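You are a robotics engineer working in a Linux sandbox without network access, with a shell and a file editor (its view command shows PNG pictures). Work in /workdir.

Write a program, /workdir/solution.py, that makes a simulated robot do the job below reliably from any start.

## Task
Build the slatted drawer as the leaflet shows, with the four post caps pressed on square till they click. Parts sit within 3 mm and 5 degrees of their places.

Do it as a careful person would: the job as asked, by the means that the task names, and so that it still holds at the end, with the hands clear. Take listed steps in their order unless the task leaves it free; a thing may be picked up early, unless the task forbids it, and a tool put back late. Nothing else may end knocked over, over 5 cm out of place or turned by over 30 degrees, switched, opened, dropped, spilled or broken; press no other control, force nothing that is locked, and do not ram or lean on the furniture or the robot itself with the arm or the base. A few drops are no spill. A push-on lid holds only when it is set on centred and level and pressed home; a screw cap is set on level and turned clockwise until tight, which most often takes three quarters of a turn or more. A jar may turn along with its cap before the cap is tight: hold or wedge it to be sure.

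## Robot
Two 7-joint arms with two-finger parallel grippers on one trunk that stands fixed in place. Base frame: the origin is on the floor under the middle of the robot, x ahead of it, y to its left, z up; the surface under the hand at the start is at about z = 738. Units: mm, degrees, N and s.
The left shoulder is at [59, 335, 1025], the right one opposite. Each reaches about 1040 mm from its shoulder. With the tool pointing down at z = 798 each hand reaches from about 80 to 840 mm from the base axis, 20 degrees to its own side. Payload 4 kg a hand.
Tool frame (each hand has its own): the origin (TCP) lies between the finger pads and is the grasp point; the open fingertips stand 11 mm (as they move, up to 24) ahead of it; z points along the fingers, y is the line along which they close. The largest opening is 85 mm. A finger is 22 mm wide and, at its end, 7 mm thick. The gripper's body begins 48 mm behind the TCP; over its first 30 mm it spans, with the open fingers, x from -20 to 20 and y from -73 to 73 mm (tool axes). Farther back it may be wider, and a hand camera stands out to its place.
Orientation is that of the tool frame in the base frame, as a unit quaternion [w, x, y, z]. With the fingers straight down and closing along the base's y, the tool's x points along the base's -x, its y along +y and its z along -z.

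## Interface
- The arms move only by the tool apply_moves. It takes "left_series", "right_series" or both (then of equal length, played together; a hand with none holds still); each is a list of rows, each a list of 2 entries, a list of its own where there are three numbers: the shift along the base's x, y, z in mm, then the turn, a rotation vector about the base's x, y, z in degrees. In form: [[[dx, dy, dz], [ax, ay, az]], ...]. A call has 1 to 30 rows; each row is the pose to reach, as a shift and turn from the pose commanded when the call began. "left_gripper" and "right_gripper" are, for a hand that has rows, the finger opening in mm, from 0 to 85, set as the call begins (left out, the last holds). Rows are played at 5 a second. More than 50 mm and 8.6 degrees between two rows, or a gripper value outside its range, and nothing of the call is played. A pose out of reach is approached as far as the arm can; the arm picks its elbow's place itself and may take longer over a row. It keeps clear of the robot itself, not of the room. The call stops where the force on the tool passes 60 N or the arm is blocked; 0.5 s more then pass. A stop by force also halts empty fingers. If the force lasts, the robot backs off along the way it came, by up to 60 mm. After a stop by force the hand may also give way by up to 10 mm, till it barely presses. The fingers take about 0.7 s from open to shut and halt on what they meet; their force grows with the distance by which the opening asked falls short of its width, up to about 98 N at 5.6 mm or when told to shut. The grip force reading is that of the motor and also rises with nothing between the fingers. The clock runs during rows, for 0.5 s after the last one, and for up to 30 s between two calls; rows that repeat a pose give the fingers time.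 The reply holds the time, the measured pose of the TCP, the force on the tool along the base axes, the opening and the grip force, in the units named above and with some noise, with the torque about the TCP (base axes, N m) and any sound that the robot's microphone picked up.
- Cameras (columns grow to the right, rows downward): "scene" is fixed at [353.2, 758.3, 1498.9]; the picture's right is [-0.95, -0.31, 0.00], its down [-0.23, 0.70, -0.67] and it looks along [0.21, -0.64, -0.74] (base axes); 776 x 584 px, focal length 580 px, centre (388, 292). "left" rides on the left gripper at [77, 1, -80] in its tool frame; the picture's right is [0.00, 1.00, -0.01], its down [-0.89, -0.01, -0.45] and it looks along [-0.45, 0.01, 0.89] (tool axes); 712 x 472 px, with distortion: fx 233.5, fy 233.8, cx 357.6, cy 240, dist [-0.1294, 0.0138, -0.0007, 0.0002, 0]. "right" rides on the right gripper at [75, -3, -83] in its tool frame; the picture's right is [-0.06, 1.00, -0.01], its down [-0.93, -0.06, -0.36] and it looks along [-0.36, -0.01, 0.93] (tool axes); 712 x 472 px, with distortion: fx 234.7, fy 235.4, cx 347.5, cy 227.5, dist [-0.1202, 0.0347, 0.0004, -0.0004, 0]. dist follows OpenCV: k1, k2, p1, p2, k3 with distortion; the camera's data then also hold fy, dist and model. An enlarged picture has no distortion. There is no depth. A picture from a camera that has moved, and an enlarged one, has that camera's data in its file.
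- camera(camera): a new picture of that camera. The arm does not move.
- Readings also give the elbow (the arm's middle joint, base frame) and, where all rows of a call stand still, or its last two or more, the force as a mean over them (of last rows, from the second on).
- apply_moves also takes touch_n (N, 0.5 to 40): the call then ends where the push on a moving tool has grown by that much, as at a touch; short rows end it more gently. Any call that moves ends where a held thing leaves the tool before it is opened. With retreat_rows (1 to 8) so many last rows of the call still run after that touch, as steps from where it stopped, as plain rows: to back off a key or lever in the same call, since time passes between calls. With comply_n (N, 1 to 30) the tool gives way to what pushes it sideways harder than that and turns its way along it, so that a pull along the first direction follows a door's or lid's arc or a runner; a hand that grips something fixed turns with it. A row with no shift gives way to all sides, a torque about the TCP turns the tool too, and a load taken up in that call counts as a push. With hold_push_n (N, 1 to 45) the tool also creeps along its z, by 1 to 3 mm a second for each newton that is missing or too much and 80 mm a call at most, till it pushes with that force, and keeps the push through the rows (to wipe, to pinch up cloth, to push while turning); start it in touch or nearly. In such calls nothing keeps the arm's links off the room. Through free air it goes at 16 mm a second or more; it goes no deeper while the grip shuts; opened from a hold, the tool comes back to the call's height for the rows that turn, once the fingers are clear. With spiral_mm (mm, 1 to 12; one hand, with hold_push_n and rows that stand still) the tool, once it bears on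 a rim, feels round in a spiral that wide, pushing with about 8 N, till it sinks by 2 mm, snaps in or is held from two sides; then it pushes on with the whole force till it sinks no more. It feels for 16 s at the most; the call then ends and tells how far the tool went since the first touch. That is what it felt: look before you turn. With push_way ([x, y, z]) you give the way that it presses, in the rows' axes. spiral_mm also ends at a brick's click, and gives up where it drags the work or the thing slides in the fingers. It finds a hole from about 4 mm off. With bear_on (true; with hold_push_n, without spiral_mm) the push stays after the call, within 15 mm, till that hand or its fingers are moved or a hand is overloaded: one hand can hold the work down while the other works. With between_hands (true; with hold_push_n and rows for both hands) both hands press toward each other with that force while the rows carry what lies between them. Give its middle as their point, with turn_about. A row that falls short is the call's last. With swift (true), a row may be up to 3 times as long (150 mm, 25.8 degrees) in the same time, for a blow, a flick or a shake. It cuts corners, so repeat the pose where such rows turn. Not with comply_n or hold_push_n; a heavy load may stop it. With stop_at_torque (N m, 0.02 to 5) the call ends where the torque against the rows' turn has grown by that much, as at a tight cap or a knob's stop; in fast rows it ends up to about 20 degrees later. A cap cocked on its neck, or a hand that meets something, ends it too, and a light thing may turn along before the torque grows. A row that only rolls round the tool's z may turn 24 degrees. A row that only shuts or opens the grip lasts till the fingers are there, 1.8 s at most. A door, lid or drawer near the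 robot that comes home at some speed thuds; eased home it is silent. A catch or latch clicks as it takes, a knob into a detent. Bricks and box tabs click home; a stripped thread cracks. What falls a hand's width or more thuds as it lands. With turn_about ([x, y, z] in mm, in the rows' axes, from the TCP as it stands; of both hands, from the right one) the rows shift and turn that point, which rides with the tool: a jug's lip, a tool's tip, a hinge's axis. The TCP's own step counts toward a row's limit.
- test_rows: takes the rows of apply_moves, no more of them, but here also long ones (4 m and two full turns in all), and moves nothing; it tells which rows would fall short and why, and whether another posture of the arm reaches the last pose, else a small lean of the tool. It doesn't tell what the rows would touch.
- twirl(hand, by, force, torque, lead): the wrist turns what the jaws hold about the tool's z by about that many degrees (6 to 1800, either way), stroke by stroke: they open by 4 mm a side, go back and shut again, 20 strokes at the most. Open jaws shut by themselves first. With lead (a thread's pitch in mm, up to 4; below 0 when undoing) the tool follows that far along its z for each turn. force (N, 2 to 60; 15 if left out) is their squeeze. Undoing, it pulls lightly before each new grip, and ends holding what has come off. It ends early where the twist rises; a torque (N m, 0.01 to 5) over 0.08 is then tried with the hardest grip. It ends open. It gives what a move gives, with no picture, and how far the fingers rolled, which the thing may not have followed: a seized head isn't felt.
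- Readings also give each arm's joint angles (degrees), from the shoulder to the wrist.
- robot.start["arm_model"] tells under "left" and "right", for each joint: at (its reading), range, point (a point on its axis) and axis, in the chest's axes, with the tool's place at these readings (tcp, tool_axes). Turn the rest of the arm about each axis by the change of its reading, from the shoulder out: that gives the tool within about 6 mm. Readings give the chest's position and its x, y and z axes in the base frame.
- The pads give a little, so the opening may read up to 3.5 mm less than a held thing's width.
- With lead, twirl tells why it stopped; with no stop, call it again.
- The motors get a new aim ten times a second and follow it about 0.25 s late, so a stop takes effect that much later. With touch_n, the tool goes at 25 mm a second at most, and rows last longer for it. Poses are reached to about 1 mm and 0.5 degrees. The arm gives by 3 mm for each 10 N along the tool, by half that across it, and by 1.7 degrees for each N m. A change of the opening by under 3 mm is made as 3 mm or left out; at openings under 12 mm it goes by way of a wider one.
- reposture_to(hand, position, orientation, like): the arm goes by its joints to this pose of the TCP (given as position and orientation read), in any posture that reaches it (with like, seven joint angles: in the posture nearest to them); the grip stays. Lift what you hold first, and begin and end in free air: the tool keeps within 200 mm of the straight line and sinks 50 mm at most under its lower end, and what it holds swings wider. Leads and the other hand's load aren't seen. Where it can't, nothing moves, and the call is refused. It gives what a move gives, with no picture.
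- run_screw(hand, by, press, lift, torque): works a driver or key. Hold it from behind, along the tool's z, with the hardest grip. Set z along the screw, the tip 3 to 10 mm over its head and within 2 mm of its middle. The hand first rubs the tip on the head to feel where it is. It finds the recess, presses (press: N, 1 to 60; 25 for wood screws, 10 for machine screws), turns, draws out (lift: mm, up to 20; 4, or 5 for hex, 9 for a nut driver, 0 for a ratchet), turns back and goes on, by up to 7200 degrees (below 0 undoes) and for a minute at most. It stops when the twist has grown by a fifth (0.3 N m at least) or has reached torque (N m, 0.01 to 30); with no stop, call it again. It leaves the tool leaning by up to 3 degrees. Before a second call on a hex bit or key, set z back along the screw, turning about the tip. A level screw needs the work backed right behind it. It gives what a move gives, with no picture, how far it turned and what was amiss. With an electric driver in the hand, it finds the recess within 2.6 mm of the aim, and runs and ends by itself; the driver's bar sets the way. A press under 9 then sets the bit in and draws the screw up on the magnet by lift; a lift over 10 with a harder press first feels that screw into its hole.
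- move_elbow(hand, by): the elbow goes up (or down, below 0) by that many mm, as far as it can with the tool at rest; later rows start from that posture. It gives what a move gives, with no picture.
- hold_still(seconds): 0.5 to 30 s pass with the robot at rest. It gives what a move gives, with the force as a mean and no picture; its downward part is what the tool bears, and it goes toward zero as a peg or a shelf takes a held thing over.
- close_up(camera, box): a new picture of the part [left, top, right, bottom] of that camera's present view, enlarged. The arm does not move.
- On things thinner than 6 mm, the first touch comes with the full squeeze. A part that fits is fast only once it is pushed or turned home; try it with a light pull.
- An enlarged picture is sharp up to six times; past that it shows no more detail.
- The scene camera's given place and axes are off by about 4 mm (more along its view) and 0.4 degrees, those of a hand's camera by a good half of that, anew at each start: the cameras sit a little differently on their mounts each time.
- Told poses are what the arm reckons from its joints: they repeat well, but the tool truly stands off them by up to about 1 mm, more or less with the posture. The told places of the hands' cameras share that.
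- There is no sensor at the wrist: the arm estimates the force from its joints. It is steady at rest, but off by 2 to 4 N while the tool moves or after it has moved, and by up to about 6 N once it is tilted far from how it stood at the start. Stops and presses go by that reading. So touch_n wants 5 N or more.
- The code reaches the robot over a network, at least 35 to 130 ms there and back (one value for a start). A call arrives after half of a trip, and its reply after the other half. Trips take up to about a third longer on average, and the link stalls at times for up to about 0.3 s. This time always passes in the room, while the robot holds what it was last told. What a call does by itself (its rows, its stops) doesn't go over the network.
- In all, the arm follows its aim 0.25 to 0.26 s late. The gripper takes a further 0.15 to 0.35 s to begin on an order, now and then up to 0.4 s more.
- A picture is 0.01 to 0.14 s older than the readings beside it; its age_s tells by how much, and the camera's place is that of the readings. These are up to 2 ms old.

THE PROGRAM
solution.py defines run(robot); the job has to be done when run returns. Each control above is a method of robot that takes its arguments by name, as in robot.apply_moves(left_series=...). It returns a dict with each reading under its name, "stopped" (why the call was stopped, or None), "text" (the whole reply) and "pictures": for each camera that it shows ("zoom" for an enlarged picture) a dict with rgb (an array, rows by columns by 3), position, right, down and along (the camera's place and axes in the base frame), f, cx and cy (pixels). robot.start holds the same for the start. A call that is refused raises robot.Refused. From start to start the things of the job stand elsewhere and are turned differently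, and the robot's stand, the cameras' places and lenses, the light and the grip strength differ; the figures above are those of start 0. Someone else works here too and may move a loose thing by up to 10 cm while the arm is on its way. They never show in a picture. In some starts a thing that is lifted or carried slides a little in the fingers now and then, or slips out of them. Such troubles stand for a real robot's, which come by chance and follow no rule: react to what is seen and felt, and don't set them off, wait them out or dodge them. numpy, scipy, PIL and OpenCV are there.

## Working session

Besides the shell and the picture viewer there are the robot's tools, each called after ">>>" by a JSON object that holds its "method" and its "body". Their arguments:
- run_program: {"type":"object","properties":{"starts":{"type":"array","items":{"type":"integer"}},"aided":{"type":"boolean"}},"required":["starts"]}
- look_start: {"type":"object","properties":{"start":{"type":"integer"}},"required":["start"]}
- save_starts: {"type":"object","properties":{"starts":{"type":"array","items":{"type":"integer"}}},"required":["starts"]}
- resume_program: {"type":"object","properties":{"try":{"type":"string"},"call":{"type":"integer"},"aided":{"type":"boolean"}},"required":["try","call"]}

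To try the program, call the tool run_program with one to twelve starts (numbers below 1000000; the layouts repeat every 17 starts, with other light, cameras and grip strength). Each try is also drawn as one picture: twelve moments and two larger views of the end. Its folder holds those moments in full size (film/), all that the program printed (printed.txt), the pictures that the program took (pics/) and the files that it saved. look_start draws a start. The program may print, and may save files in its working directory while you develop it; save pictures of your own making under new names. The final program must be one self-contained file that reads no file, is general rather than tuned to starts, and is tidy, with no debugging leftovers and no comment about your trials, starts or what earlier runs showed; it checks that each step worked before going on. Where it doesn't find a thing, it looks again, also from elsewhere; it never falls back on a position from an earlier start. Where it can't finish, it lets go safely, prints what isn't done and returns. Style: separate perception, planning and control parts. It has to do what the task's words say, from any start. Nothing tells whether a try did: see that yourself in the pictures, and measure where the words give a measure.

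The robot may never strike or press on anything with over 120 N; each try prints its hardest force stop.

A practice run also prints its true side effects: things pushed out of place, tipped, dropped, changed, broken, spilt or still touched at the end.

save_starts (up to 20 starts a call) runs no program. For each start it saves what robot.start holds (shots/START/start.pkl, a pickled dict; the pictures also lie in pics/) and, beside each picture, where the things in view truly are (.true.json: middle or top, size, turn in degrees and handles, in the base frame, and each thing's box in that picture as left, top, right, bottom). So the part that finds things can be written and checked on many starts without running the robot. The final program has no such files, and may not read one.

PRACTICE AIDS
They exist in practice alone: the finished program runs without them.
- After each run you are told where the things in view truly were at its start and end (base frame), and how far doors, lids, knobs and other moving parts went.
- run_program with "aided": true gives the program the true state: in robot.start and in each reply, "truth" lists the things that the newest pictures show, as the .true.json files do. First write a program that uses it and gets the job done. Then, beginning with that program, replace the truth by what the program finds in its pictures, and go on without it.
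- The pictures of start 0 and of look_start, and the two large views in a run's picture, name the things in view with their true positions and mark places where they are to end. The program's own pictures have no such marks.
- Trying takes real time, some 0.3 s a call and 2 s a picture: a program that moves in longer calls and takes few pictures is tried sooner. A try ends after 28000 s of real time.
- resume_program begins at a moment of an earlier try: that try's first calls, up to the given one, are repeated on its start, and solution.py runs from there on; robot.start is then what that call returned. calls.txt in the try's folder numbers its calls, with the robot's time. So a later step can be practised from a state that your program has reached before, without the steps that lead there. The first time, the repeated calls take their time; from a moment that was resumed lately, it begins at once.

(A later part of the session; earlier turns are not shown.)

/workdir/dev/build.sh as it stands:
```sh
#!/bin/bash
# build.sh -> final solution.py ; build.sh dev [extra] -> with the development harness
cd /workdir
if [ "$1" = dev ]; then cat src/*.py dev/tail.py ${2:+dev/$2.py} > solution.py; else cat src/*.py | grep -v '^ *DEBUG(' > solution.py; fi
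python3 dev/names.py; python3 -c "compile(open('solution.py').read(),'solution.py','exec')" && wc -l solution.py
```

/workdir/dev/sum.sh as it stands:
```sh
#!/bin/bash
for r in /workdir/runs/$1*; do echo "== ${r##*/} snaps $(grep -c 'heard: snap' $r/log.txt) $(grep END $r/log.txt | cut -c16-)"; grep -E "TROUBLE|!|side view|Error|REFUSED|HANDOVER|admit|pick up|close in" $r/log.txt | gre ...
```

```bash
cd /workdir; dev/sum.sh 028; df -h /workdir | tail -1
```

```text
== 028_start255 snaps 4 cpu 44 n=15 worst shift 1.7 corner post yaw 1 short slat tilt 0 corner post
205  415.2   side view 0.97 [-0.6 1.2 -2.2 | -0.2 12.3 -0.2]
== 028_start256 snaps 4 cpu 54 n=15 worst shift 2.1 long slat yaw 1 corner post tilt 0 corner post
== 028_start257 snaps 4 cpu 38 n=15 worst shift 1.6 corner post yaw 1 post cap tilt 0 corner post
== 028_start258 snaps 4 cpu 49 n=15 worst shift 1.7 corner post yaw 1 post cap tilt 0 corner post
175  347.9   side view 0.99 [0.8 2.0 -0.0 | -0.0 -0.3 -0.8]
188  381.9   side view 0.98 [1.7 1.8 8.0 | 0.0 -0.2 -0.6]
== 028_start260 snaps 4 cpu 44 n=15 worst shift 1.7 long slat yaw 1 corner post tilt 0 corner post
== 028_start261 snaps 4 cpu 48 n=15 worst shift 1.9 corner post yaw 1 corner post tilt 0 corner post
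229  445.0   side view 0.97 [-0.4 0.4 4.8 | -0.2 5.9 -0.8]
== 028_start262 snaps 4 cpu 83 n=15 worst shift 1.8 short slat yaw 1 corner post tilt 0 corner post
236  491.2   side view 0.97 [1.1 0.9 -1.3 | 0.1 0.3 -0.3]
283  584.4    ! apply_moves heard: thud / stopped in row 9 (right hand): the held thing left the tool
284  585.8 TROUBLE a post cap slipped out of the right hand
337  667.5 TROUBLE a post cap is not where it was seen
379  729.8    ! apply_moves heard: thud / stopped in row 9 (right hand): the held thing left the tool
380  731.0 TROUBLE a post cap slipped out of the right hand
423  799.0   admit post cap 0.96 90 err(1.1 0.5 0.4, -0.0 tilt 90)
423  799.0   pick up post cap left 4.0 legs 2 width 28 lean 15 7
428  817.3   close in post cap 0.97 [0.7 1.0 0.1 | 0.6 -0.6 0.4] err(-0.6 -1.1 -0.3, -0.0 tilt 90) err(-0.1 -0.4 -0.2, -0.6 tilt 90) 
432  824.2 HANDOVER post cap left [ 600.  -19. 1007.] 165
438  841.5   close in post cap 0.98 [-1.2 -2.4 -0.7 | -0.5 1.1 0.1] err(0.4 2.1 1.1, 0.2 tilt 6) err(-0.4 -0.2 0.4, 1.3 tilt 6) 
443  850.2 HANDOVER post cap right [601.   8. 999.] 90
450  867.2   close in post cap 0.99 [0.0 1.1 1.2 | -0.0 0.0 1.0] err(-0.6 -1.1 0.2, 0.9 tilt 46) err(-0.6 -0.0 1.5, 0.2 tilt 46) 
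== 028_start263 snaps 4 cpu 42 n=15 worst shift 1.9 corner post yaw 1 corner post tilt 0 corner post
223  459.3   side view 0.98 [0.9 1.3 -0.7 | -0.3 -0.2 -1.2]
== 028_start269 snaps 4 cpu 46 n=15 worst shift 1.9 corner post yaw 0 corner post tilt 0 corner post
== 028_start271 snaps 4 cpu 43 n=15 worst shift 2.1 corner post yaw 1 corner post tilt 0 corner post
/dev/vda        252G   13G   69G  16% /
```

```bash
cd /workdir && cat src/a_geometry.py; sed -n 60,260p src/b_models.py
```

```text
"""Builds the slatted drawer: four posts, two rings of slats, the divider and four caps.

Sections: geometry, models, perception, planning, control, and the job itself.
Lengths are in mm, angles in degrees, forces in N; poses are 4x4 matrices in the base frame.
"""
import itertools
import re
from collections import Counter
from contextlib import suppress
from copy import copy
from dataclasses import dataclass, field, replace
from functools import cache

import cv2
import numpy as np
from scipy.optimize import linear_sum_assignment
from scipy.spatial.transform import Rotation

# ======================================================================================
# Geometry
# ======================================================================================

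X, Y, Z = np.eye(3)
FINGERS_DOWN = np.diag([1.0, -1.0, -1.0])
CORNER_SIGNS = np.array(list(itertools.product((-1, 1), repeat=3)))


def turn(vector):
    return Rotation.from_rotvec(vector, degrees=True).as_matrix()


def turn_vector(rotation):
    return Rotation.from_matrix(rotation).as_rotvec(degrees=True)


def frame(origin=(0, 0, 0), rotation=None):
    pose = np.eye(4)
    pose[:3, 3] = origin
    if rotation is not None:
        pose[:3, :3] = rotation
    return pose


def upright(x, y, z, yaw=0.0):
    return frame((x, y, z), turn(yaw * Z))


def inverse(pose):
    return frame(-pose[:3, :3].T @ pose[:3, 3], pose[:3, :3].T)


def carry(pose, points):
    return np.asarray(points) @ pose[:3, :3].T + pose[:3, 3]


def shifted(pose, shift):
    return frame(pose[:3, 3] + shift, pose[:3, :3])


def raised(pose, height):
    return shifted(pose, height * Z)


def backed(tool, distance):
    return tool @ frame(-distance * Z)


def norm(vectors):
    return np.linalg.norm(vectors, axis=-1)


def unit(vectors):
    return vectors / np.maximum(norm(vectors), 1e-9)[..., None]


def wrap(angle, period=360.0):
    return (angle + period / 2) % period - period / 2


def heading(vector):
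    return np.degrees(np.arctan2(vector[1], vector[0]))


def yaw_of(pose):
    return heading(pose[:3, 0])


def angle_between(a, b):
    return np.degrees(np.arctan2(norm(np.cross(a, b)), np.dot(a, b)))


def difference(a, b):
    """Distance and angle between two poses."""
    return norm(a[:3, 3] - b[:3, 3]), norm(turn_vector(a[:3, :3] @ b[:3, :3].T))


def blend(a, b, share):
    """The pose that lies `share` of the way from `a` to `b`."""
    return frame(a[:3, 3] + share * (b[:3, 3] - a[:3, 3]),
                 turn(share * turn_vector(b[:3, :3] @ a[:3, :3].T)) @ a[:3, :3])


def subdivide(poses, shift, angle):
    """The same path in steps of at most `shift` and `angle`."""
    path = [poses[0]]
    for a, b in zip(poses, poses[1:]):
        count = max(1, int(np.ceil(max(np.divide(difference(a, b), (shift, angle))))))
        path += [blend(a, b, (k + 1) / count) for k in range(count)]
    return path


def lean_and_spin(rotation):
    """Splits a tool orientation into a lean off the vertical (a rotation vector) and a spin."""
    lean = unit(np.cross(-Z, rotation[:, 2])) * angle_between(-Z, rotation[:, 2])
    return lean, heading(turn(-lean) @ rotation[:, 0])


def tool_pose(origin, spin, lean=(0, 0, 0)):
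    """A tool pose whose camera side points along `spin`, leant off the vertical by `lean`."""
    return frame(origin, turn(lean) @ turn(spin * Z) @ FINGERS_DOWN)


@dataclass
class Box:
    pose: np.ndarray
    half: np.ndarray

    @staticmethod
    def spanning(xs, ys, zs):
        limits = np.array([xs, ys, zs], float)
        return Box(frame(limits.mean(axis=1)), np.ptp(limits, axis=1) / 2)

    def placed(self, pose, scale=1.0):
        return Box(pose @ frame(self.pose[:3, 3] * scale, self.pose[:3, :3]), self.half * scale)

    def local(self, points):
        return (points - self.pose[:3, 3]) @ self.pose[:3, :3]

    def distance(self, points):
        """Signed distance of points from the box's surface."""
        beyond = np.abs(self.local(points)) - self.half
        return norm(np.maximum(beyond, 0)) + np.minimum(beyond.max(axis=-1), 0)

    def hides(self, eye, points, margin=0.0):
        """Which of the sight lines from `eye` to `points` pass through the box."""
        start = self.local(eye)
        way = self.local(points) - start + 1e-9
        low, high = (-self.half - margin - start) / way, (self.half + margin - start) / way
        enter, leave = np.minimum(low, high).max(axis=-1), np.maximum(low, high).min(axis=-1)
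        return (enter < leave) & (enter < 1) & (leave > 0)

    def corners(self):
        return carry(self.pose, CORNER_SIGNS * self.half)

    def outline(self, spacing):
        """Points along the box's twelve edges."""
        ticks = [np.linspace(-h, h, int(np.ceil(2 * h / spacing)) + 1) for h in self.half]
        grid = np.stack(np.meshgrid(*ticks), axis=-1).reshape(-1, 3)
        return carry(self.pose, grid[np.isclose(np.abs(grid), self.half).sum(axis=1) >= 2])
    return under + over + [Edge(a.start, b.start, normals, radius)
                           for a, b, normals in zip(under, over, sides)
                           if np.cross(*normals) @ axes[2] > 0]


def block_shape(material, half_x, half_y, low, high, radius=1.0, symmetry=180.0):
    return Shape(material, [Box.spanning((-half_x, half_x), (-half_y, half_y), (low, high))],
                 prism_edges(rectangle(half_x, half_y), low, high, radius), symmetry)


def board_shape(material, right_half, blocks):
    """An 8 mm board in the x-z plane, from the right half of its outline, bottom to top."""
    outline = right_half + [(-x, z) for x, z in reversed(right_half)]
    return Shape(material, [Box.spanning(xs, (-4, 4), zs) for xs, zs in blocks],
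                 prism_edges(outline, -4, 4, 1.0, np.array([X, Z, -Y])))


def slat_shape(length):
    end, neck, top = length / 2, length / 2 - 14, SLAT_HEIGHT
    return board_shape(
        "wood", [(neck, EAR), (neck, 0), (end, 0), (end, top), (neck, top), (neck, top - EAR)],
        [((-end, end), (EAR, top - EAR)), ((neck, end), (0, top)), ((-end, -neck), (0, top))])


def post_shape():
    """Stands on its shoulder at z = 0, with grooves toward +x and +y."""
    side, floor, lip, tall = 13, 6, 4.4, (0, POST_HEIGHT)
    outline = [(side, -side), (side, -lip), (floor, -lip), (floor, lip), (side, lip), (side, side),
               (lip, side), (lip, floor), (-lip, floor), (-lip, side), (-side, side), (-side, -side)]
    blocks = [((-side, floor), (-side, floor), tall), ((-side, side), (-side, -lip), tall),
              ((-side, -lip), (-side, side), tall), ((lip, side), (lip, side), tall),
              ((-4, 4), (-4, 4), (0, POST_HEIGHT + STUD)), ((-7, 7), (-7, 7), (-TENON, 0))]
    return Shape("red", [Box.spanning(*block) for block in blocks],
                 prism_edges(outline, *tall, 0.9), 360.0)


def bottom_shape():
    """Its top face is at z = 0; the holes show at the foot of their 1 mm chamfers."""
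    holes = [rectangle(7.25, 7.25, x, y) for x, y in rectangle(*SOCKET)] + [rectangle(4.3, 40.3)]
    edges = prism_edges(rectangle(130, 85), -PLATE, 0, 1.0)
    for hole in holes:
        edges += rim_edges(hole[::-1], -1, 1, 0.0)
    return Shape("wood", [Box.spanning((-130, 130), (-85, 85), (-PLATE, -1))], edges)


SHAPES = {
    BOTTOM: bottom_shape(),
    POST: post_shape(),
    POST_FOOT: block_shape("pale", 7, 7, -TENON, 2),
    LONG: slat_shape(216.6),
    SHORT: slat_shape(126.6),
    DIVIDER: board_shape("green", [(40, -TAB), (40, 0), (64.6, 0), (64.6, DIVIDER_HEIGHT)],
                         [((-64.6, 64.6), (0, DIVIDER_HEIGHT)), ((-40, 40), (-TAB, 10))]),
    CAP: block_shape("black", 15, 15, 0, CAP_HEIGHT, 2.0, 90.0),
    HOLDER: block_shape("wood", 115, 35, 0, PLATE),
    LONG_RACK: block_shape("brown", 37, 2 * RACK_PITCH, 0, RACK_HEIGHT),
    SHORT_RACK: block_shape("brown", 37, 2.5 * RACK_PITCH, 0, RACK_HEIGHT),
    LEAFLET: Shape("white", [Box.spanning((0, 305), (-205, 205), (-120, 0))],
                   rim_edges(rectangle(150, 205, 150), 0, 1, 0.0), 360.0),
}


@dataclass(eq=False)
class Body:
    """A thing at a pose; `spot` is the place in another body where it stands, if any."""
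    kind: str
    pose: np.ndarray
    scale: float
    spot: object = None

    @property
    def base(self):
        return self.spot.base if self.spot else None

    @property
    def shape(self):
        return SHAPES[self.kind]

    def at(self, pose):
        return Body(self.kind, pose, self.scale)

    def boxes(self):
        return [box.placed(self.pose, self.scale) for box in self.shape.boxes]

    def bounds(self):
        low = np.min([box.pose[:3, 3] - box.half for box in self.shape.boxes], axis=0)
        high = np.max([box.pose[:3, 3] + box.half for box in self.shape.boxes], axis=0)
        return Box.spanning(*zip(low, high)).placed(self.pose, self.scale)

    def core(self):
        """The box that is left without tenon, stud, tab and ears."""
        box = Box.spanning((-13, 13), (-13, 13), (0, POST_HEIGHT)) if self.kind == POST else self.shape.boxes[0]
        return box.placed(self.pose, self.scale)

    def turned(self, vector):
        """The same thing, turned about the middle of its core."""
        core = self.core().pose
        return self.at(core @ frame(rotation=turn(vector)) @ inverse(core) @ self.pose)

    def uppermost(self):
        """The normal of the face that lies uppermost."""
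        return max([*self.pose[:3, :3].T, *-self.pose[:3, :3].T], key=Z.dot)

    def levelled(self):
        up = self.uppermost()
        return self.turned(self.pose[:3, :3].T @ unit(np.cross(up, Z)) * angle_between(up, Z))

    def ways_up(self):
        """A slat is the same with either edge up."""
        return [self, self.turned(180 * X)] if self.kind in (LONG, SHORT) else [self]

    def coincides(self, other):
        """Whether two sightings are of one and the same thing."""
        return self.kind == other.kind and self.core().distance(other.middle()) < 3.5

    def tilt(self):
        return angle_between(self.pose[:3, 2], Z)

    def middle(self):
        return self.bounds().pose[:3, 3]

    def foot(self):
        return self.bounds().corners()[:, 2].min()

    def top(self):
        return self.bounds().corners()[:, 2].max()


@dataclass(eq=False)
class Spot:
    """A place for a part, in the frame of `base`; the last `depth` mm of the way are a fit."""
    kind: str
    base: Body
    local: np.ndarray
    depth: float

    @property
    def pose(self):
        if self.base is None:
            return self.local
        return self.base.pose @ frame(self.local[:3, 3] * self.base.scale, self.local[:3, :3])

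    def turns(self, step):
        return [Spot(self.kind, self.base, self.local @ upright(0, 0, 0, yaw), self.depth)
                for yaw in np.arange(0, 360, step)]


def building_steps(bottom):
    """The leaflet's steps, each a list of the seats that it fills."""
    x, y = SOCKET
    corners = [(-x, -y, 0), (x, -y, 90), (x, y, 180), (-x, y, 270)]
    sides = [(LONG, 0, -y, 0), (LONG, 0, y, 0), (SHORT, -x, 0, 90), (SHORT, x, 0, 90)]
    return [[Spot(POST, bottom, upright(x, y, 0, yaw), TENON) for x, y, yaw in corners],
            *([Spot(kind, bottom, upright(x, y, z, yaw), POST_HEIGHT - z) for kind, x, y, yaw in sides]
              for z in (0, SLAT_HEIGHT)),
            [Spot(DIVIDER, bottom, upright(0, 0, 0, 90), 2 * SLAT_HEIGHT + TAB)],
            [Spot(CAP, bottom, upright(x, y, POST_HEIGHT), STUD) for x, y, _ in corners]]


def slots_of(fixture, kind):
    """The places in the holder or in a rack where a part can stand."""
    if fixture.kind == HOLDER:
        places = [(HOLDER_PITCH * (i - 1.5), 0) for i in range(4)]
    else:
        count = 4 if fixture.kind == LONG_RACK else 5
        places = [(0, RACK_PITCH * (i - (count - 1) / 2)) for i in range(count)]
    return [Spot(kind, fixture, upright(x, y, REST_HEIGHT[kind]), TENON) for x, y in places]


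def fingertip(gap):
    """How far the fingertips stand ahead of the TCP at an opening."""
    return 24 - 13 * (np.clip(gap, 0, 85) / 85) ** 2.7


def finger_boxes(gap):
    """Pads, fingers, links and palm in the tool frame."""
    tip, inner = fingertip(gap), gap / 2
    one_side = [(11, (inner, inner + 5), (tip - 38, tip)),
                (8, (inner, inner + 11.5), (tip - 38, tip - 5)),
                (19, (inner, inner + 32), (tip - 58, tip - 37)),
                (20, (min(inner, 7), max(inner + 31, 55)), (-55, tip - 55))]
    return [Box.spanning((-x, x), side * np.array(ys), zs)
            for x, ys, zs in one_side for side in (1, -1)]


HOUSING_BOXES = [Box.spanning((-20, 20), (-40, 40), (-60, -48)),        # palm
                 Box.spanning((-20, 20), (-72, 72), (-100, -56)),       # knuckles
                 Box.spanning((-38, 38), (-42, 42), (-170, -100)),      # motor
                 Box.spanning((-56, -30), (-17, 17), (-120, -78)),      # connector
                 Box.spanning((62, 106), (-18, 18), (-120, -76)),       # camera
                 Box.spanning((30, 80), (-47, 47), (-162, -138)),       # wrist module
                 Box.spanning((-55, 55), (-55, 55), (-360, -170))]      # wrist
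```

```bash
cd /workdir && awk '$1>=274 && $1<=400' runs/028_start262/log.txt | grep -vE "confirm|lengthwise|^ +(drawer|corner|long|short|divider|leaflet|post holder)" | cut -c1-150 | head -70; grep -A24 stock runs/028_start262/log.txt | grep -E "stock|^ +post cap"
```

```text
275  565.5   track drawer bottom 0.9 0.87 [0.0 0.4 -1.7 | -0.2 -0.1 0.0] [0.1 0.1 0.2] 
275  565.5 TRANSFER post cap right tilt 0 cost 5.6 seat [-116.   71.   91.]
278  575.7   track post cap 1.0 1.0 [-0.1 0.2 -0.4 | -0.0 -0.0 0.2] [0.1 0.3 0.5] 
278  575.7   pinpoint post cap 1.0 1.0 [0.0 -0.0 0.0 | -0.0 0.0 0.0] [0.1 0.1] at(405 -381 751, 49) 
281  580.4   gripped 27.9 28.1 25.5 [-0.1, -0.6, -0.4]
283  584.4    ! apply_moves heard: thud / stopped in row 9 (right hand): the held thing left the tool; the commanded pose is now the measured one
284  585.8 TROUBLE a post cap slipped out of the right hand
319  627.6   track drawer bottom 0.87 0.86 [-0.1 0.1 -2.6 | 0.2 0.4 0.2] [0.1 0.1 0.1] 
319  627.6   track post holder 0.91 0.86 [-0.7 -0.3 0.9 | -0.0 0.0 -0.1] [0.2 0.1 0.3] 
319  627.6   track long rack 0.9 0.9 [-0.1 0.9 -0.8 | 0.1 0.0 -0.0] [0.2 0.2 0.3] 
319  627.6   track short rack 0.9 0.87 [0.1 0.0 0.1 | 0.1 -0.1 -0.0] [0.2 0.2 0.3] 
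319  627.6   track post cap 0.98 0.97 [-0.1 -0.1 -0.2 | 0.0 -0.0 -0.1] [0.2 0.2 0.3] 
319  627.6   track post cap 0.98 0.97 [-0.4 0.0 -0.8 | 0.0 0.0 -0.3] [0.2 0.2 0.3] 
319  627.6 find post cap [ 482. -620.  757.] 60 0.77 0.73 [1.  0.7]
319  627.6 find post cap [ 450. -256.  757.] 70 0.97 0.96 [0.2 0.2]
319  627.6   hole [0.004 0.085]
319  627.6   hole [0.005 0.085]
319  627.6   hole [0.004 0.085]
319  627.6 stock 
319  627.6 TRANSFER post cap right tilt 0 cost 4.8 seat [116.  71.  91.]
321  637.0   track post cap 1.0 1.0 [0.4 0.4 -0.2 | -0.0 -0.0 -0.1] [0.1 0.4 0.5] 
321  637.0   pinpoint post cap 1.0 1.0 [0.0 -0.0 0.0 | -0.0 0.0 0.0] [0.1 0.1] at(448 -256 751, 65) 
324  641.5   gripped 27.9 28.1 26.0 [-0.2, 0.2, -1.6]
327  647.1   load post cap 0.92 [-0.1 -0.0 0.0 | 0.0 0.0 -0.0] [0.2 0.4 0.2]  at(485 172 879, 97)
327  647.1   hole [0.012 0.085]
327  647.1   track drawer bottom 0.87 0.82 [-0.2 0.3 -1.7 | 0.3 -0.1 0.0] [0.1 0.1 0.2] 
329  651.2   sunk post cap (0, 0) [1.5, 2.3, 3.2] to 2.1 [1.1 0.2] [-1.1, -0.5, -0.1]
330  653.4    ! apply_moves heard: snap
330  653.4   pressed 12 True [ 1.3  0.2 -1.3] [-0.9, -2.2, -1.9] True
334  657.2   track drawer bottom 0.91 0.87 [2.1 1.5 -1.9 | 0.2 -0.0 -0.7] [0.1 0.1 0.2] 
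334  657.2 TRANSFER post cap left tilt 0 cost 4.4 seat [-116.   71.   91.]
337  667.5   track post cap 0.12 0.1 [1.2 0.2 -0.0 | 0.0 0.0 -0.1] [0.8 0.7 0.7] 
337  667.5 TROUBLE a post cap is not where it was seen
356  694.6    ! reposture_to 
372  711.7   track drawer bottom 0.87 0.86 [-0.0 -0.5 -2.5 | -0.4 0.3 0.1] [0.1 0.1 0.1] 
372  711.7   track post holder 0.92 0.9 [0.9 -0.3 1.7 | 0.0 -0.1 0.1] [0.2 0.2 0.3] 
372  711.7   track long rack 0.91 0.9 [0.2 0.0 -0.6 | 0.1 -0.1 0.1] [0.2 0.2 0.3] 
372  711.7   track short rack 0.93 0.9 [0.1 0.0 0.0 | 0.0 -0.1 0.1] [0.1 0.2 0.3] 
372  711.7   track post cap 0.12 0.12 [-8.0 3.5 0.1 | -0.0 -0.0 -0.2] [0.7 0.6 0.6] 
372  711.7   track post cap 0.94 0.9 [0.7 0.0 0.2 | 0.0 -0.0 0.2] [0.2 0.2 0.4] 
372  711.7 find post cap [ 724. -662.  757.] 10 0.8 0.79 [1.1 1.4]
372  711.7 find post cap [ 686. -686.  757.] 70 0.33 0.33 [1.5 1.7]
372  711.7 find post cap [ 576. -652.  757.] 60 0.69 0.54 [0.8 1. ]
372  711.7 find post cap [ 472. -176.  757.] 20 0.96 0.94 [0.2 0.2]
372  711.7   hole [0.006 0.085]
372  711.7   hole [0.007 0.085]
372  711.7 stock 
372  711.7 TRANSFER post cap right tilt 0 cost 4.5 seat [-116.   71.   91.]
374  721.2   track post cap 1.0 1.0 [-0.3 0.6 -0.3 | 0.0 -0.0 -0.3] [0.4 0.1 0.5] 
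374  721.2   pinpoint post cap 1.0 1.0 [-0.0 -0.0 -0.0 | 0.0 0.0 -0.0] [0.1 0.1] err(0.2 0.4 -0.4, -0.0 tilt 0) 
377  726.0   gripped 27.9 28.1 25.5 [0.3, -1.1, -0.8]
379  729.8    ! apply_moves heard: thud / stopped in row 9 (right hand): the held thing left the tool; the commanded pose is now the measured one
380  731.0 TROUBLE a post cap slipped out of the right hand
 57   93.7 stock 
   post cap at(405 -381 751, 49) 
   post cap at(369 -326 751, 0) 
   post cap err(0.7 -0.0 -0.2, -0.5 tilt 0) 
   post cap err(0.4 0.2 -0.2, -0.2 tilt 0)
319  627.6 stock 
   post cap err(0.6 -0.1 -0.3, -0.6 tilt 0) 
   post cap err(0.0 0.2 -0.8, -0.5 tilt 0) 
   post cap at(644 -27 852, 7) 
   post cap at(448 -256 751, 65)
372  711.7 stock 
   post cap err(0.7 0.2 0.1, -0.3 tilt 0) 
   post cap at(644 -27 852, 7) 
   post cap at(487 173 852, 97) 
   post cap err(0.6 -0.1 -0.2, 0.2 tilt 0)
415  770.2 stock 
   post cap err(0.5 0.2 -0.2, -0.4 tilt 0) 
   post cap at(644 -27 851, 7) 
   post cap at(486 174 851, 97)
```

```bash
cd /workdir && cat src/c_strays.py; cat dev/x5.py
```

```text
# ---- Finding a part that has fallen, however it lies ---------------------------------

WITNESSES = 4           # so many views have to agree
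HOLE_CONTRAST = 0.085   # more than a plain face shows, and less than one with a hole


class EdgeMap:
    """The edges in a view that lie over the table, border on a material and are of no known body."""

    def __init__(self, view, material, scene):
        self.view, eye = view, view.pose[:3, 3]
        grid = np.stack(np.meshgrid(*map(np.arange, view.size)), axis=-1)
        ground = view.at_height(grid[::4, ::4], scene.table)
        wanted = within(scene.outline, ground) > 15
        for leaflet in scene.loose(LEAFLET):
            wanted &= ~leaflet.bounds().hides(eye, ground)
        wanted = cv2.resize(np.float32(wanted), view.size.tolist()) * view.free(grid)
        self.like = np.float32(wanted * likeness(view.rgb, material))

        points = edge_points(scene.bodies, 1.5)[0][:, :3]
        points = points[view.shows(points, [box for body in scene.bodies for box in body.boxes()])]
        fresh = np.ones_like(self.like)
        fresh[tuple(np.rint(view.pixels(points)).astype(int).T[::-1])] = 0.1
        zoom = max(1.0, 1.1 * view.focal / (eye[2] - scene.table))
        brush = np.ones((int(5 * zoom) | 1,) * 2)
        weight = wanted * cv2.dilate(self.like, brush) * cv2.erode(fresh, brush)
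        down, right = np.gradient(zoom * np.log(cv2.GaussianBlur(view.rgb, (0, 0), zoom - 0.7) + 20), axis=(0, 1))
        doubled = ((right + 1j * down) ** 2).sum(axis=2)    # at twice the angle, either polarity counts
        edges = weight * doubled / (np.abs(doubled) + 0.05 ** 2)
        self.edges = sum(part * cv2.GaussianBlur((edges / part).real, (0, 0), 1.2 * zoom) for part in (1, 1j))

    def along(self, values, starts, ends):
        """The mean of `values` along lines between pixels."""
        pixels = np.linspace(starts, ends, 13)[1::2]
        columns, rows = np.moveaxis(np.clip(np.rint(pixels), 0, self.view.size - 1).astype(int), -1, 0)
        return values[rows, columns].mean(axis=0)

    def strength(self, starts, ends):
        """How well lines between pixels lie on edges."""
        way = (ends - starts) @ (1, 1j) + 1e-6
        return -(self.along(self.edges, starts, ends) * np.conj(way) / way).real

    def segments(self, count):
        """The clearest straight edges, as pairs of pixels."""
        found = [cv2.createLineSegmentDetector().detect(np.uint8(image))[0]
                 for image in (self.view.rgb[..., 0], 100 * self.like)]
        pairs = np.vstack([np.zeros((1, 1, 4)), *(some for some in found if some is not None)]).reshape(-1, 2, 2)
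        merit = (self.strength(pairs[:, 0], pairs[:, 1]) - 0.15) * norm(pairs[:, 1] - pairs[:, 0])
        return [pairs[k] for k in np.argsort(-merit)[:count] if merit[k] > 2]


def lines_in_space(maps, table, longest):
    """Straight edges over the table on which several views agree, the clearest first."""
    heights = table + np.array(list(itertools.product(range(0, 150, 3), repeat=2)))
    found, lines = [], []
    for source in maps:
        for pixels in source.segments(20):
            ends = source.view.at_height(pixels, heights)
            ends = ends[norm(ends[:, 1] - ends[:, 0]) < longest]
            if len(ends):
                strengths = [other.strength(*other.view.pixels(ends.swapaxes(0, 1))) for other in maps]
                scores = np.sort(strengths, axis=0)[-WITNESSES:].mean(axis=0)
                best = ends[np.argmax(scores)]
                found.append((scores.max() * norm(best[1] - best[0]) ** 0.5, best))
    for _, line in sorted(found, key=lambda pair: -pair[0]):
        if all(min(norm(line - old).max(), norm(line[::-1] - old).max()) > 8 for old in lines):
            lines.append(line)
    return lines


def poses_on_line(half, line):
    """Poses of a box that has one of its edges on `line`."""
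    way, length = unit(line[1] - line[0]), norm(line[1] - line[0])
    sides = turn(np.outer(range(0, 360, 10), way)) @ unit(np.cross(way, Z) + 1e-6 * X)
    poses = []
    for axis, sign in itertools.product(np.flatnonzero(half > max(10, length / 2 - 15)), (1, -1)):
        slack = int(max(0, half[axis] - length / 2) / 4) + 1
        for side, slide in itertools.product(sides, range(-slack, slack + 1)):
            rotation = np.roll([sign * way, side, np.cross(sign * way, side)], axis, axis=0).T
            poses.append(frame(line.mean(axis=0) + (4 * slide - sign * half[axis]) * way + rotation @ half, rotation))
    return np.array(poses).reshape(-1, 4, 4)


def outline_scores(half, poses, maps):
    """How well the outline of a box at each of `poses` lies on edges and encloses its material."""
    corners = (CORNER_SIGNS * half) @ poses[:, :3, :3].swapaxes(1, 2) + poses[:, None, :3, 3]
    first, second = np.nonzero(np.triu(CORNER_SIGNS @ CORNER_SIGNS.T == 1))
    faces = (CORNER_SIGNS[first] + CORNER_SIGNS[second]) / 2
    scores = []
    for edge_map in maps:
        eye = np.einsum("nij,ni->nj", poses[:, :3, :3], edge_map.view.pose[:3, 3] - poses[:, :3, 3])
        pixels = edge_map.view.pixels(corners)
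        starts, ends = pixels[:, first], pixels[:, second]
        weight = ((faces * eye[:, None] > half).sum(axis=2) == 1) * norm(ends - starts) ** 0.5 + 1e-9
        filled = edge_map.along(edge_map.like, pixels[:, :4], pixels[:, :3:-1]).mean(axis=1)
        scores.append(filled * np.average(edge_map.strength(starts, ends), axis=1, weights=weight))
    return np.sort(scores, axis=0)[-WITNESSES:].mean(axis=0)


def fit_stray(part, views, others, doubt=(3, 3, 3, 6, 6, 6), reach=None):
    """Fits a part that may lie in any way. Returns it as it is seen, and the support for that."""
    result = fit([part], views, doubt, reach, others, frame(part.middle()))
    return part.at(result.motion @ part.pose), result.support


def laid_level(part, views, others, table):
    """The part lying level on what is under it, unless the pictures speak against that."""
    part, support = fit_stray(part, views, others)
    level = part.levelled()
    tops = [other.top() for other in others if other.bounds().distance(level.middle()) < level.top() - level.foot()]
    floor = min([table, *tops], key=lambda height: abs(height - level.foot()))
    level.pose = raised(level.pose, floor - level.foot())
    level, level_support = fit_stray(level, views, others, (3, 3, 0, 0, 0, 3))
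    DEBUG("  level", np.round([support, level_support], 2))
    return (level, level_support) if level_support > support - 0.04 else (part, support)


def right_way_round(part, views, others):
    """Of the ways in which a part can fill its core, the one that is seen."""
    ways = [part, part.turned(180 * X)]
    if part.kind == POST:
        feet = [fit_stray(replace(way, kind=POST_FOOT), views, [way, *others], (0.5, 0.5, 0.5, 0, 0, 0)) for way in ways]
        DEBUG("  tenon", np.round([support for _, support in feet], 2))
        ways = [ways[int(feet[1][1] > feet[0][1])].turned(yaw * Z) for yaw in (0, 90, 180, 270)]
    if part.kind == DIVIDER:
        ways = [way.at(way.pose @ frame(shift * part.scale * Z)) for way in ways for shift in (0, TAB, -TAB)]
    if part.kind in (POST, DIVIDER):
        return max((fit_stray(way, views, others) for way in ways), key=lambda pair: pair[1])[0]
    part = min(ways, key=Body.tilt)
    return part.turned(180 * X) if part.kind == CAP and hole_on_top(part, views) else part


def hole_on_top(cap, views):
    """Whether the face that is taken for a cap's top has the hole, rather than its underside."""
    x, y = np.mgrid[-11:11.5:0.5, -11:11.5:0.5]
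    detail = []
    for level, facing in ((CAP_HEIGHT, 1), (0, -1)):
        face, contrasts = carry(cap.pose, cap.scale * np.dstack([x, y, np.full_like(x, level)])), []
        for view in views:
            if facing * unit(view.pose[:3, 3] - cap.middle()) @ cap.pose[:3, 2] > 0.38 and view.shows(face, []).all():
                shade = np.log(view.colours(view.pixels(face)).mean(axis=2) + 5)
                fine = cv2.GaussianBlur(shade, (0, 0), 1.5) - cv2.GaussianBlur(shade, (0, 0), 4)
                contrasts.append(fine[10:-10, 10:-10].std())
        detail.append(np.median(contrasts) if contrasts else HOLE_CONTRAST)
    DEBUG("  hole", np.round(detail, 3))
    return detail[0] > detail[1]


def find_strays(model, views, scene, hints):
    """What looks like `model`, lying anyhow on the table or on the known things; the likeliest first."""
    maps = [EdgeMap(view, model.shape.material, scene) for view in views]
    core, guesses = model.core(), [(1.0, hint.core().pose) for hint in hints]
    inner = np.array(list(itertools.product((-0.7, 0, 0.7), repeat=3))) * (core.half - 4)
    for line in lines_in_space(maps, scene.table, 2 * core.half.max() + 20)[:80]:
        poses = poses_on_line(core.half, line)
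        points = inner @ poses[:, :3, :3].swapaxes(1, 2) + poses[:, None, :3, 3]
        free = points[..., 2] > scene.table
        for body in scene.bodies:
            if body.bounds().distance(line).min() < 2 * norm(core.half):
                free &= body.core().distance(points) > -1
        poses = poses[free.all(axis=1)]
        if len(poses):
            scores = outline_scores(core.half, poses, maps)
            guesses.append((scores.max(), poses[np.argmax(scores)]))
    tried, merits = [], {}
    for _, pose in sorted(guesses, key=lambda guess: -guess[0]):
        if len(tried) < 16 and sum(norm(pose[:3, 3] - place) < 60 for place in tried) < 6:
            tried.append(pose[:3, 3])
            part, support = fit_stray(model.at(pose @ inverse(core.pose)), views, scene.bodies)
            merits[part] = support ** 3 * outline_scores(core.half, part.core().pose[None], maps)[0]
    strays = []
    for part in sorted(merits, key=merits.get, reverse=True):
        if (merits[part] > 0.04 and not any(body.coincides(part) for body in scene.bodies)
                and all(norm(part.middle() - other.middle()) > 60 for other in strays)):
            DEBUG("  stray", model.kind, round(merits[part], 2), round(part.tilt()), CHECK(part))
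            strays.append(part)
    return strays

# experiment: lets some parts fall on their way, to exercise the recovery
_x = dict(n=Counter(), rng=None, armed=False); _pick = Builder.pick; _follow = Hand.follow
def pick(self, hand, part, grip):
    _pick(self, hand, part, grip)
    if _x['rng'] is None:
        rng = _x['rng'] = np.random.default_rng(int(self.scene.scale * 1e7))
        _x['plan'] = {k: rng.integers(KIT[k]) for k in rng.choice([POST, LONG, SHORT, DIVIDER, CAP], 3, replace=False)}; DEBUG('PLAN', _x['plan'])
    _x['armed'] = _x['plan'].get(part.kind) == _x['n'][part.kind]; _x['n'][part.kind] += 1
def follow(self, poses, opening=None):
    if _x['armed'] and self.load and len(poses) > 3:
        _x['armed'] = False; route = pace([self.aim, *poses]); k = _x['rng'].integers(2, max(3, len(route) - 3)); kind = self.load.kind
        self.play(route[:k]); self.load = None
        self.play(route[k:k + 3], min(85, self.grip.opening + 12)); self.set_fingers(0)
        raise Trouble('INDUCED fall of a %s at %d/%d' % (kind, k, len(route)))
    _follow(self, poses, opening)
Builder.pick = pick; Hand.follow = follow
```

```bash
cd /workdir && cp -r src /tmp/src_028 && dev/build.sh dev x5
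```

```text
2665 solution.py
```

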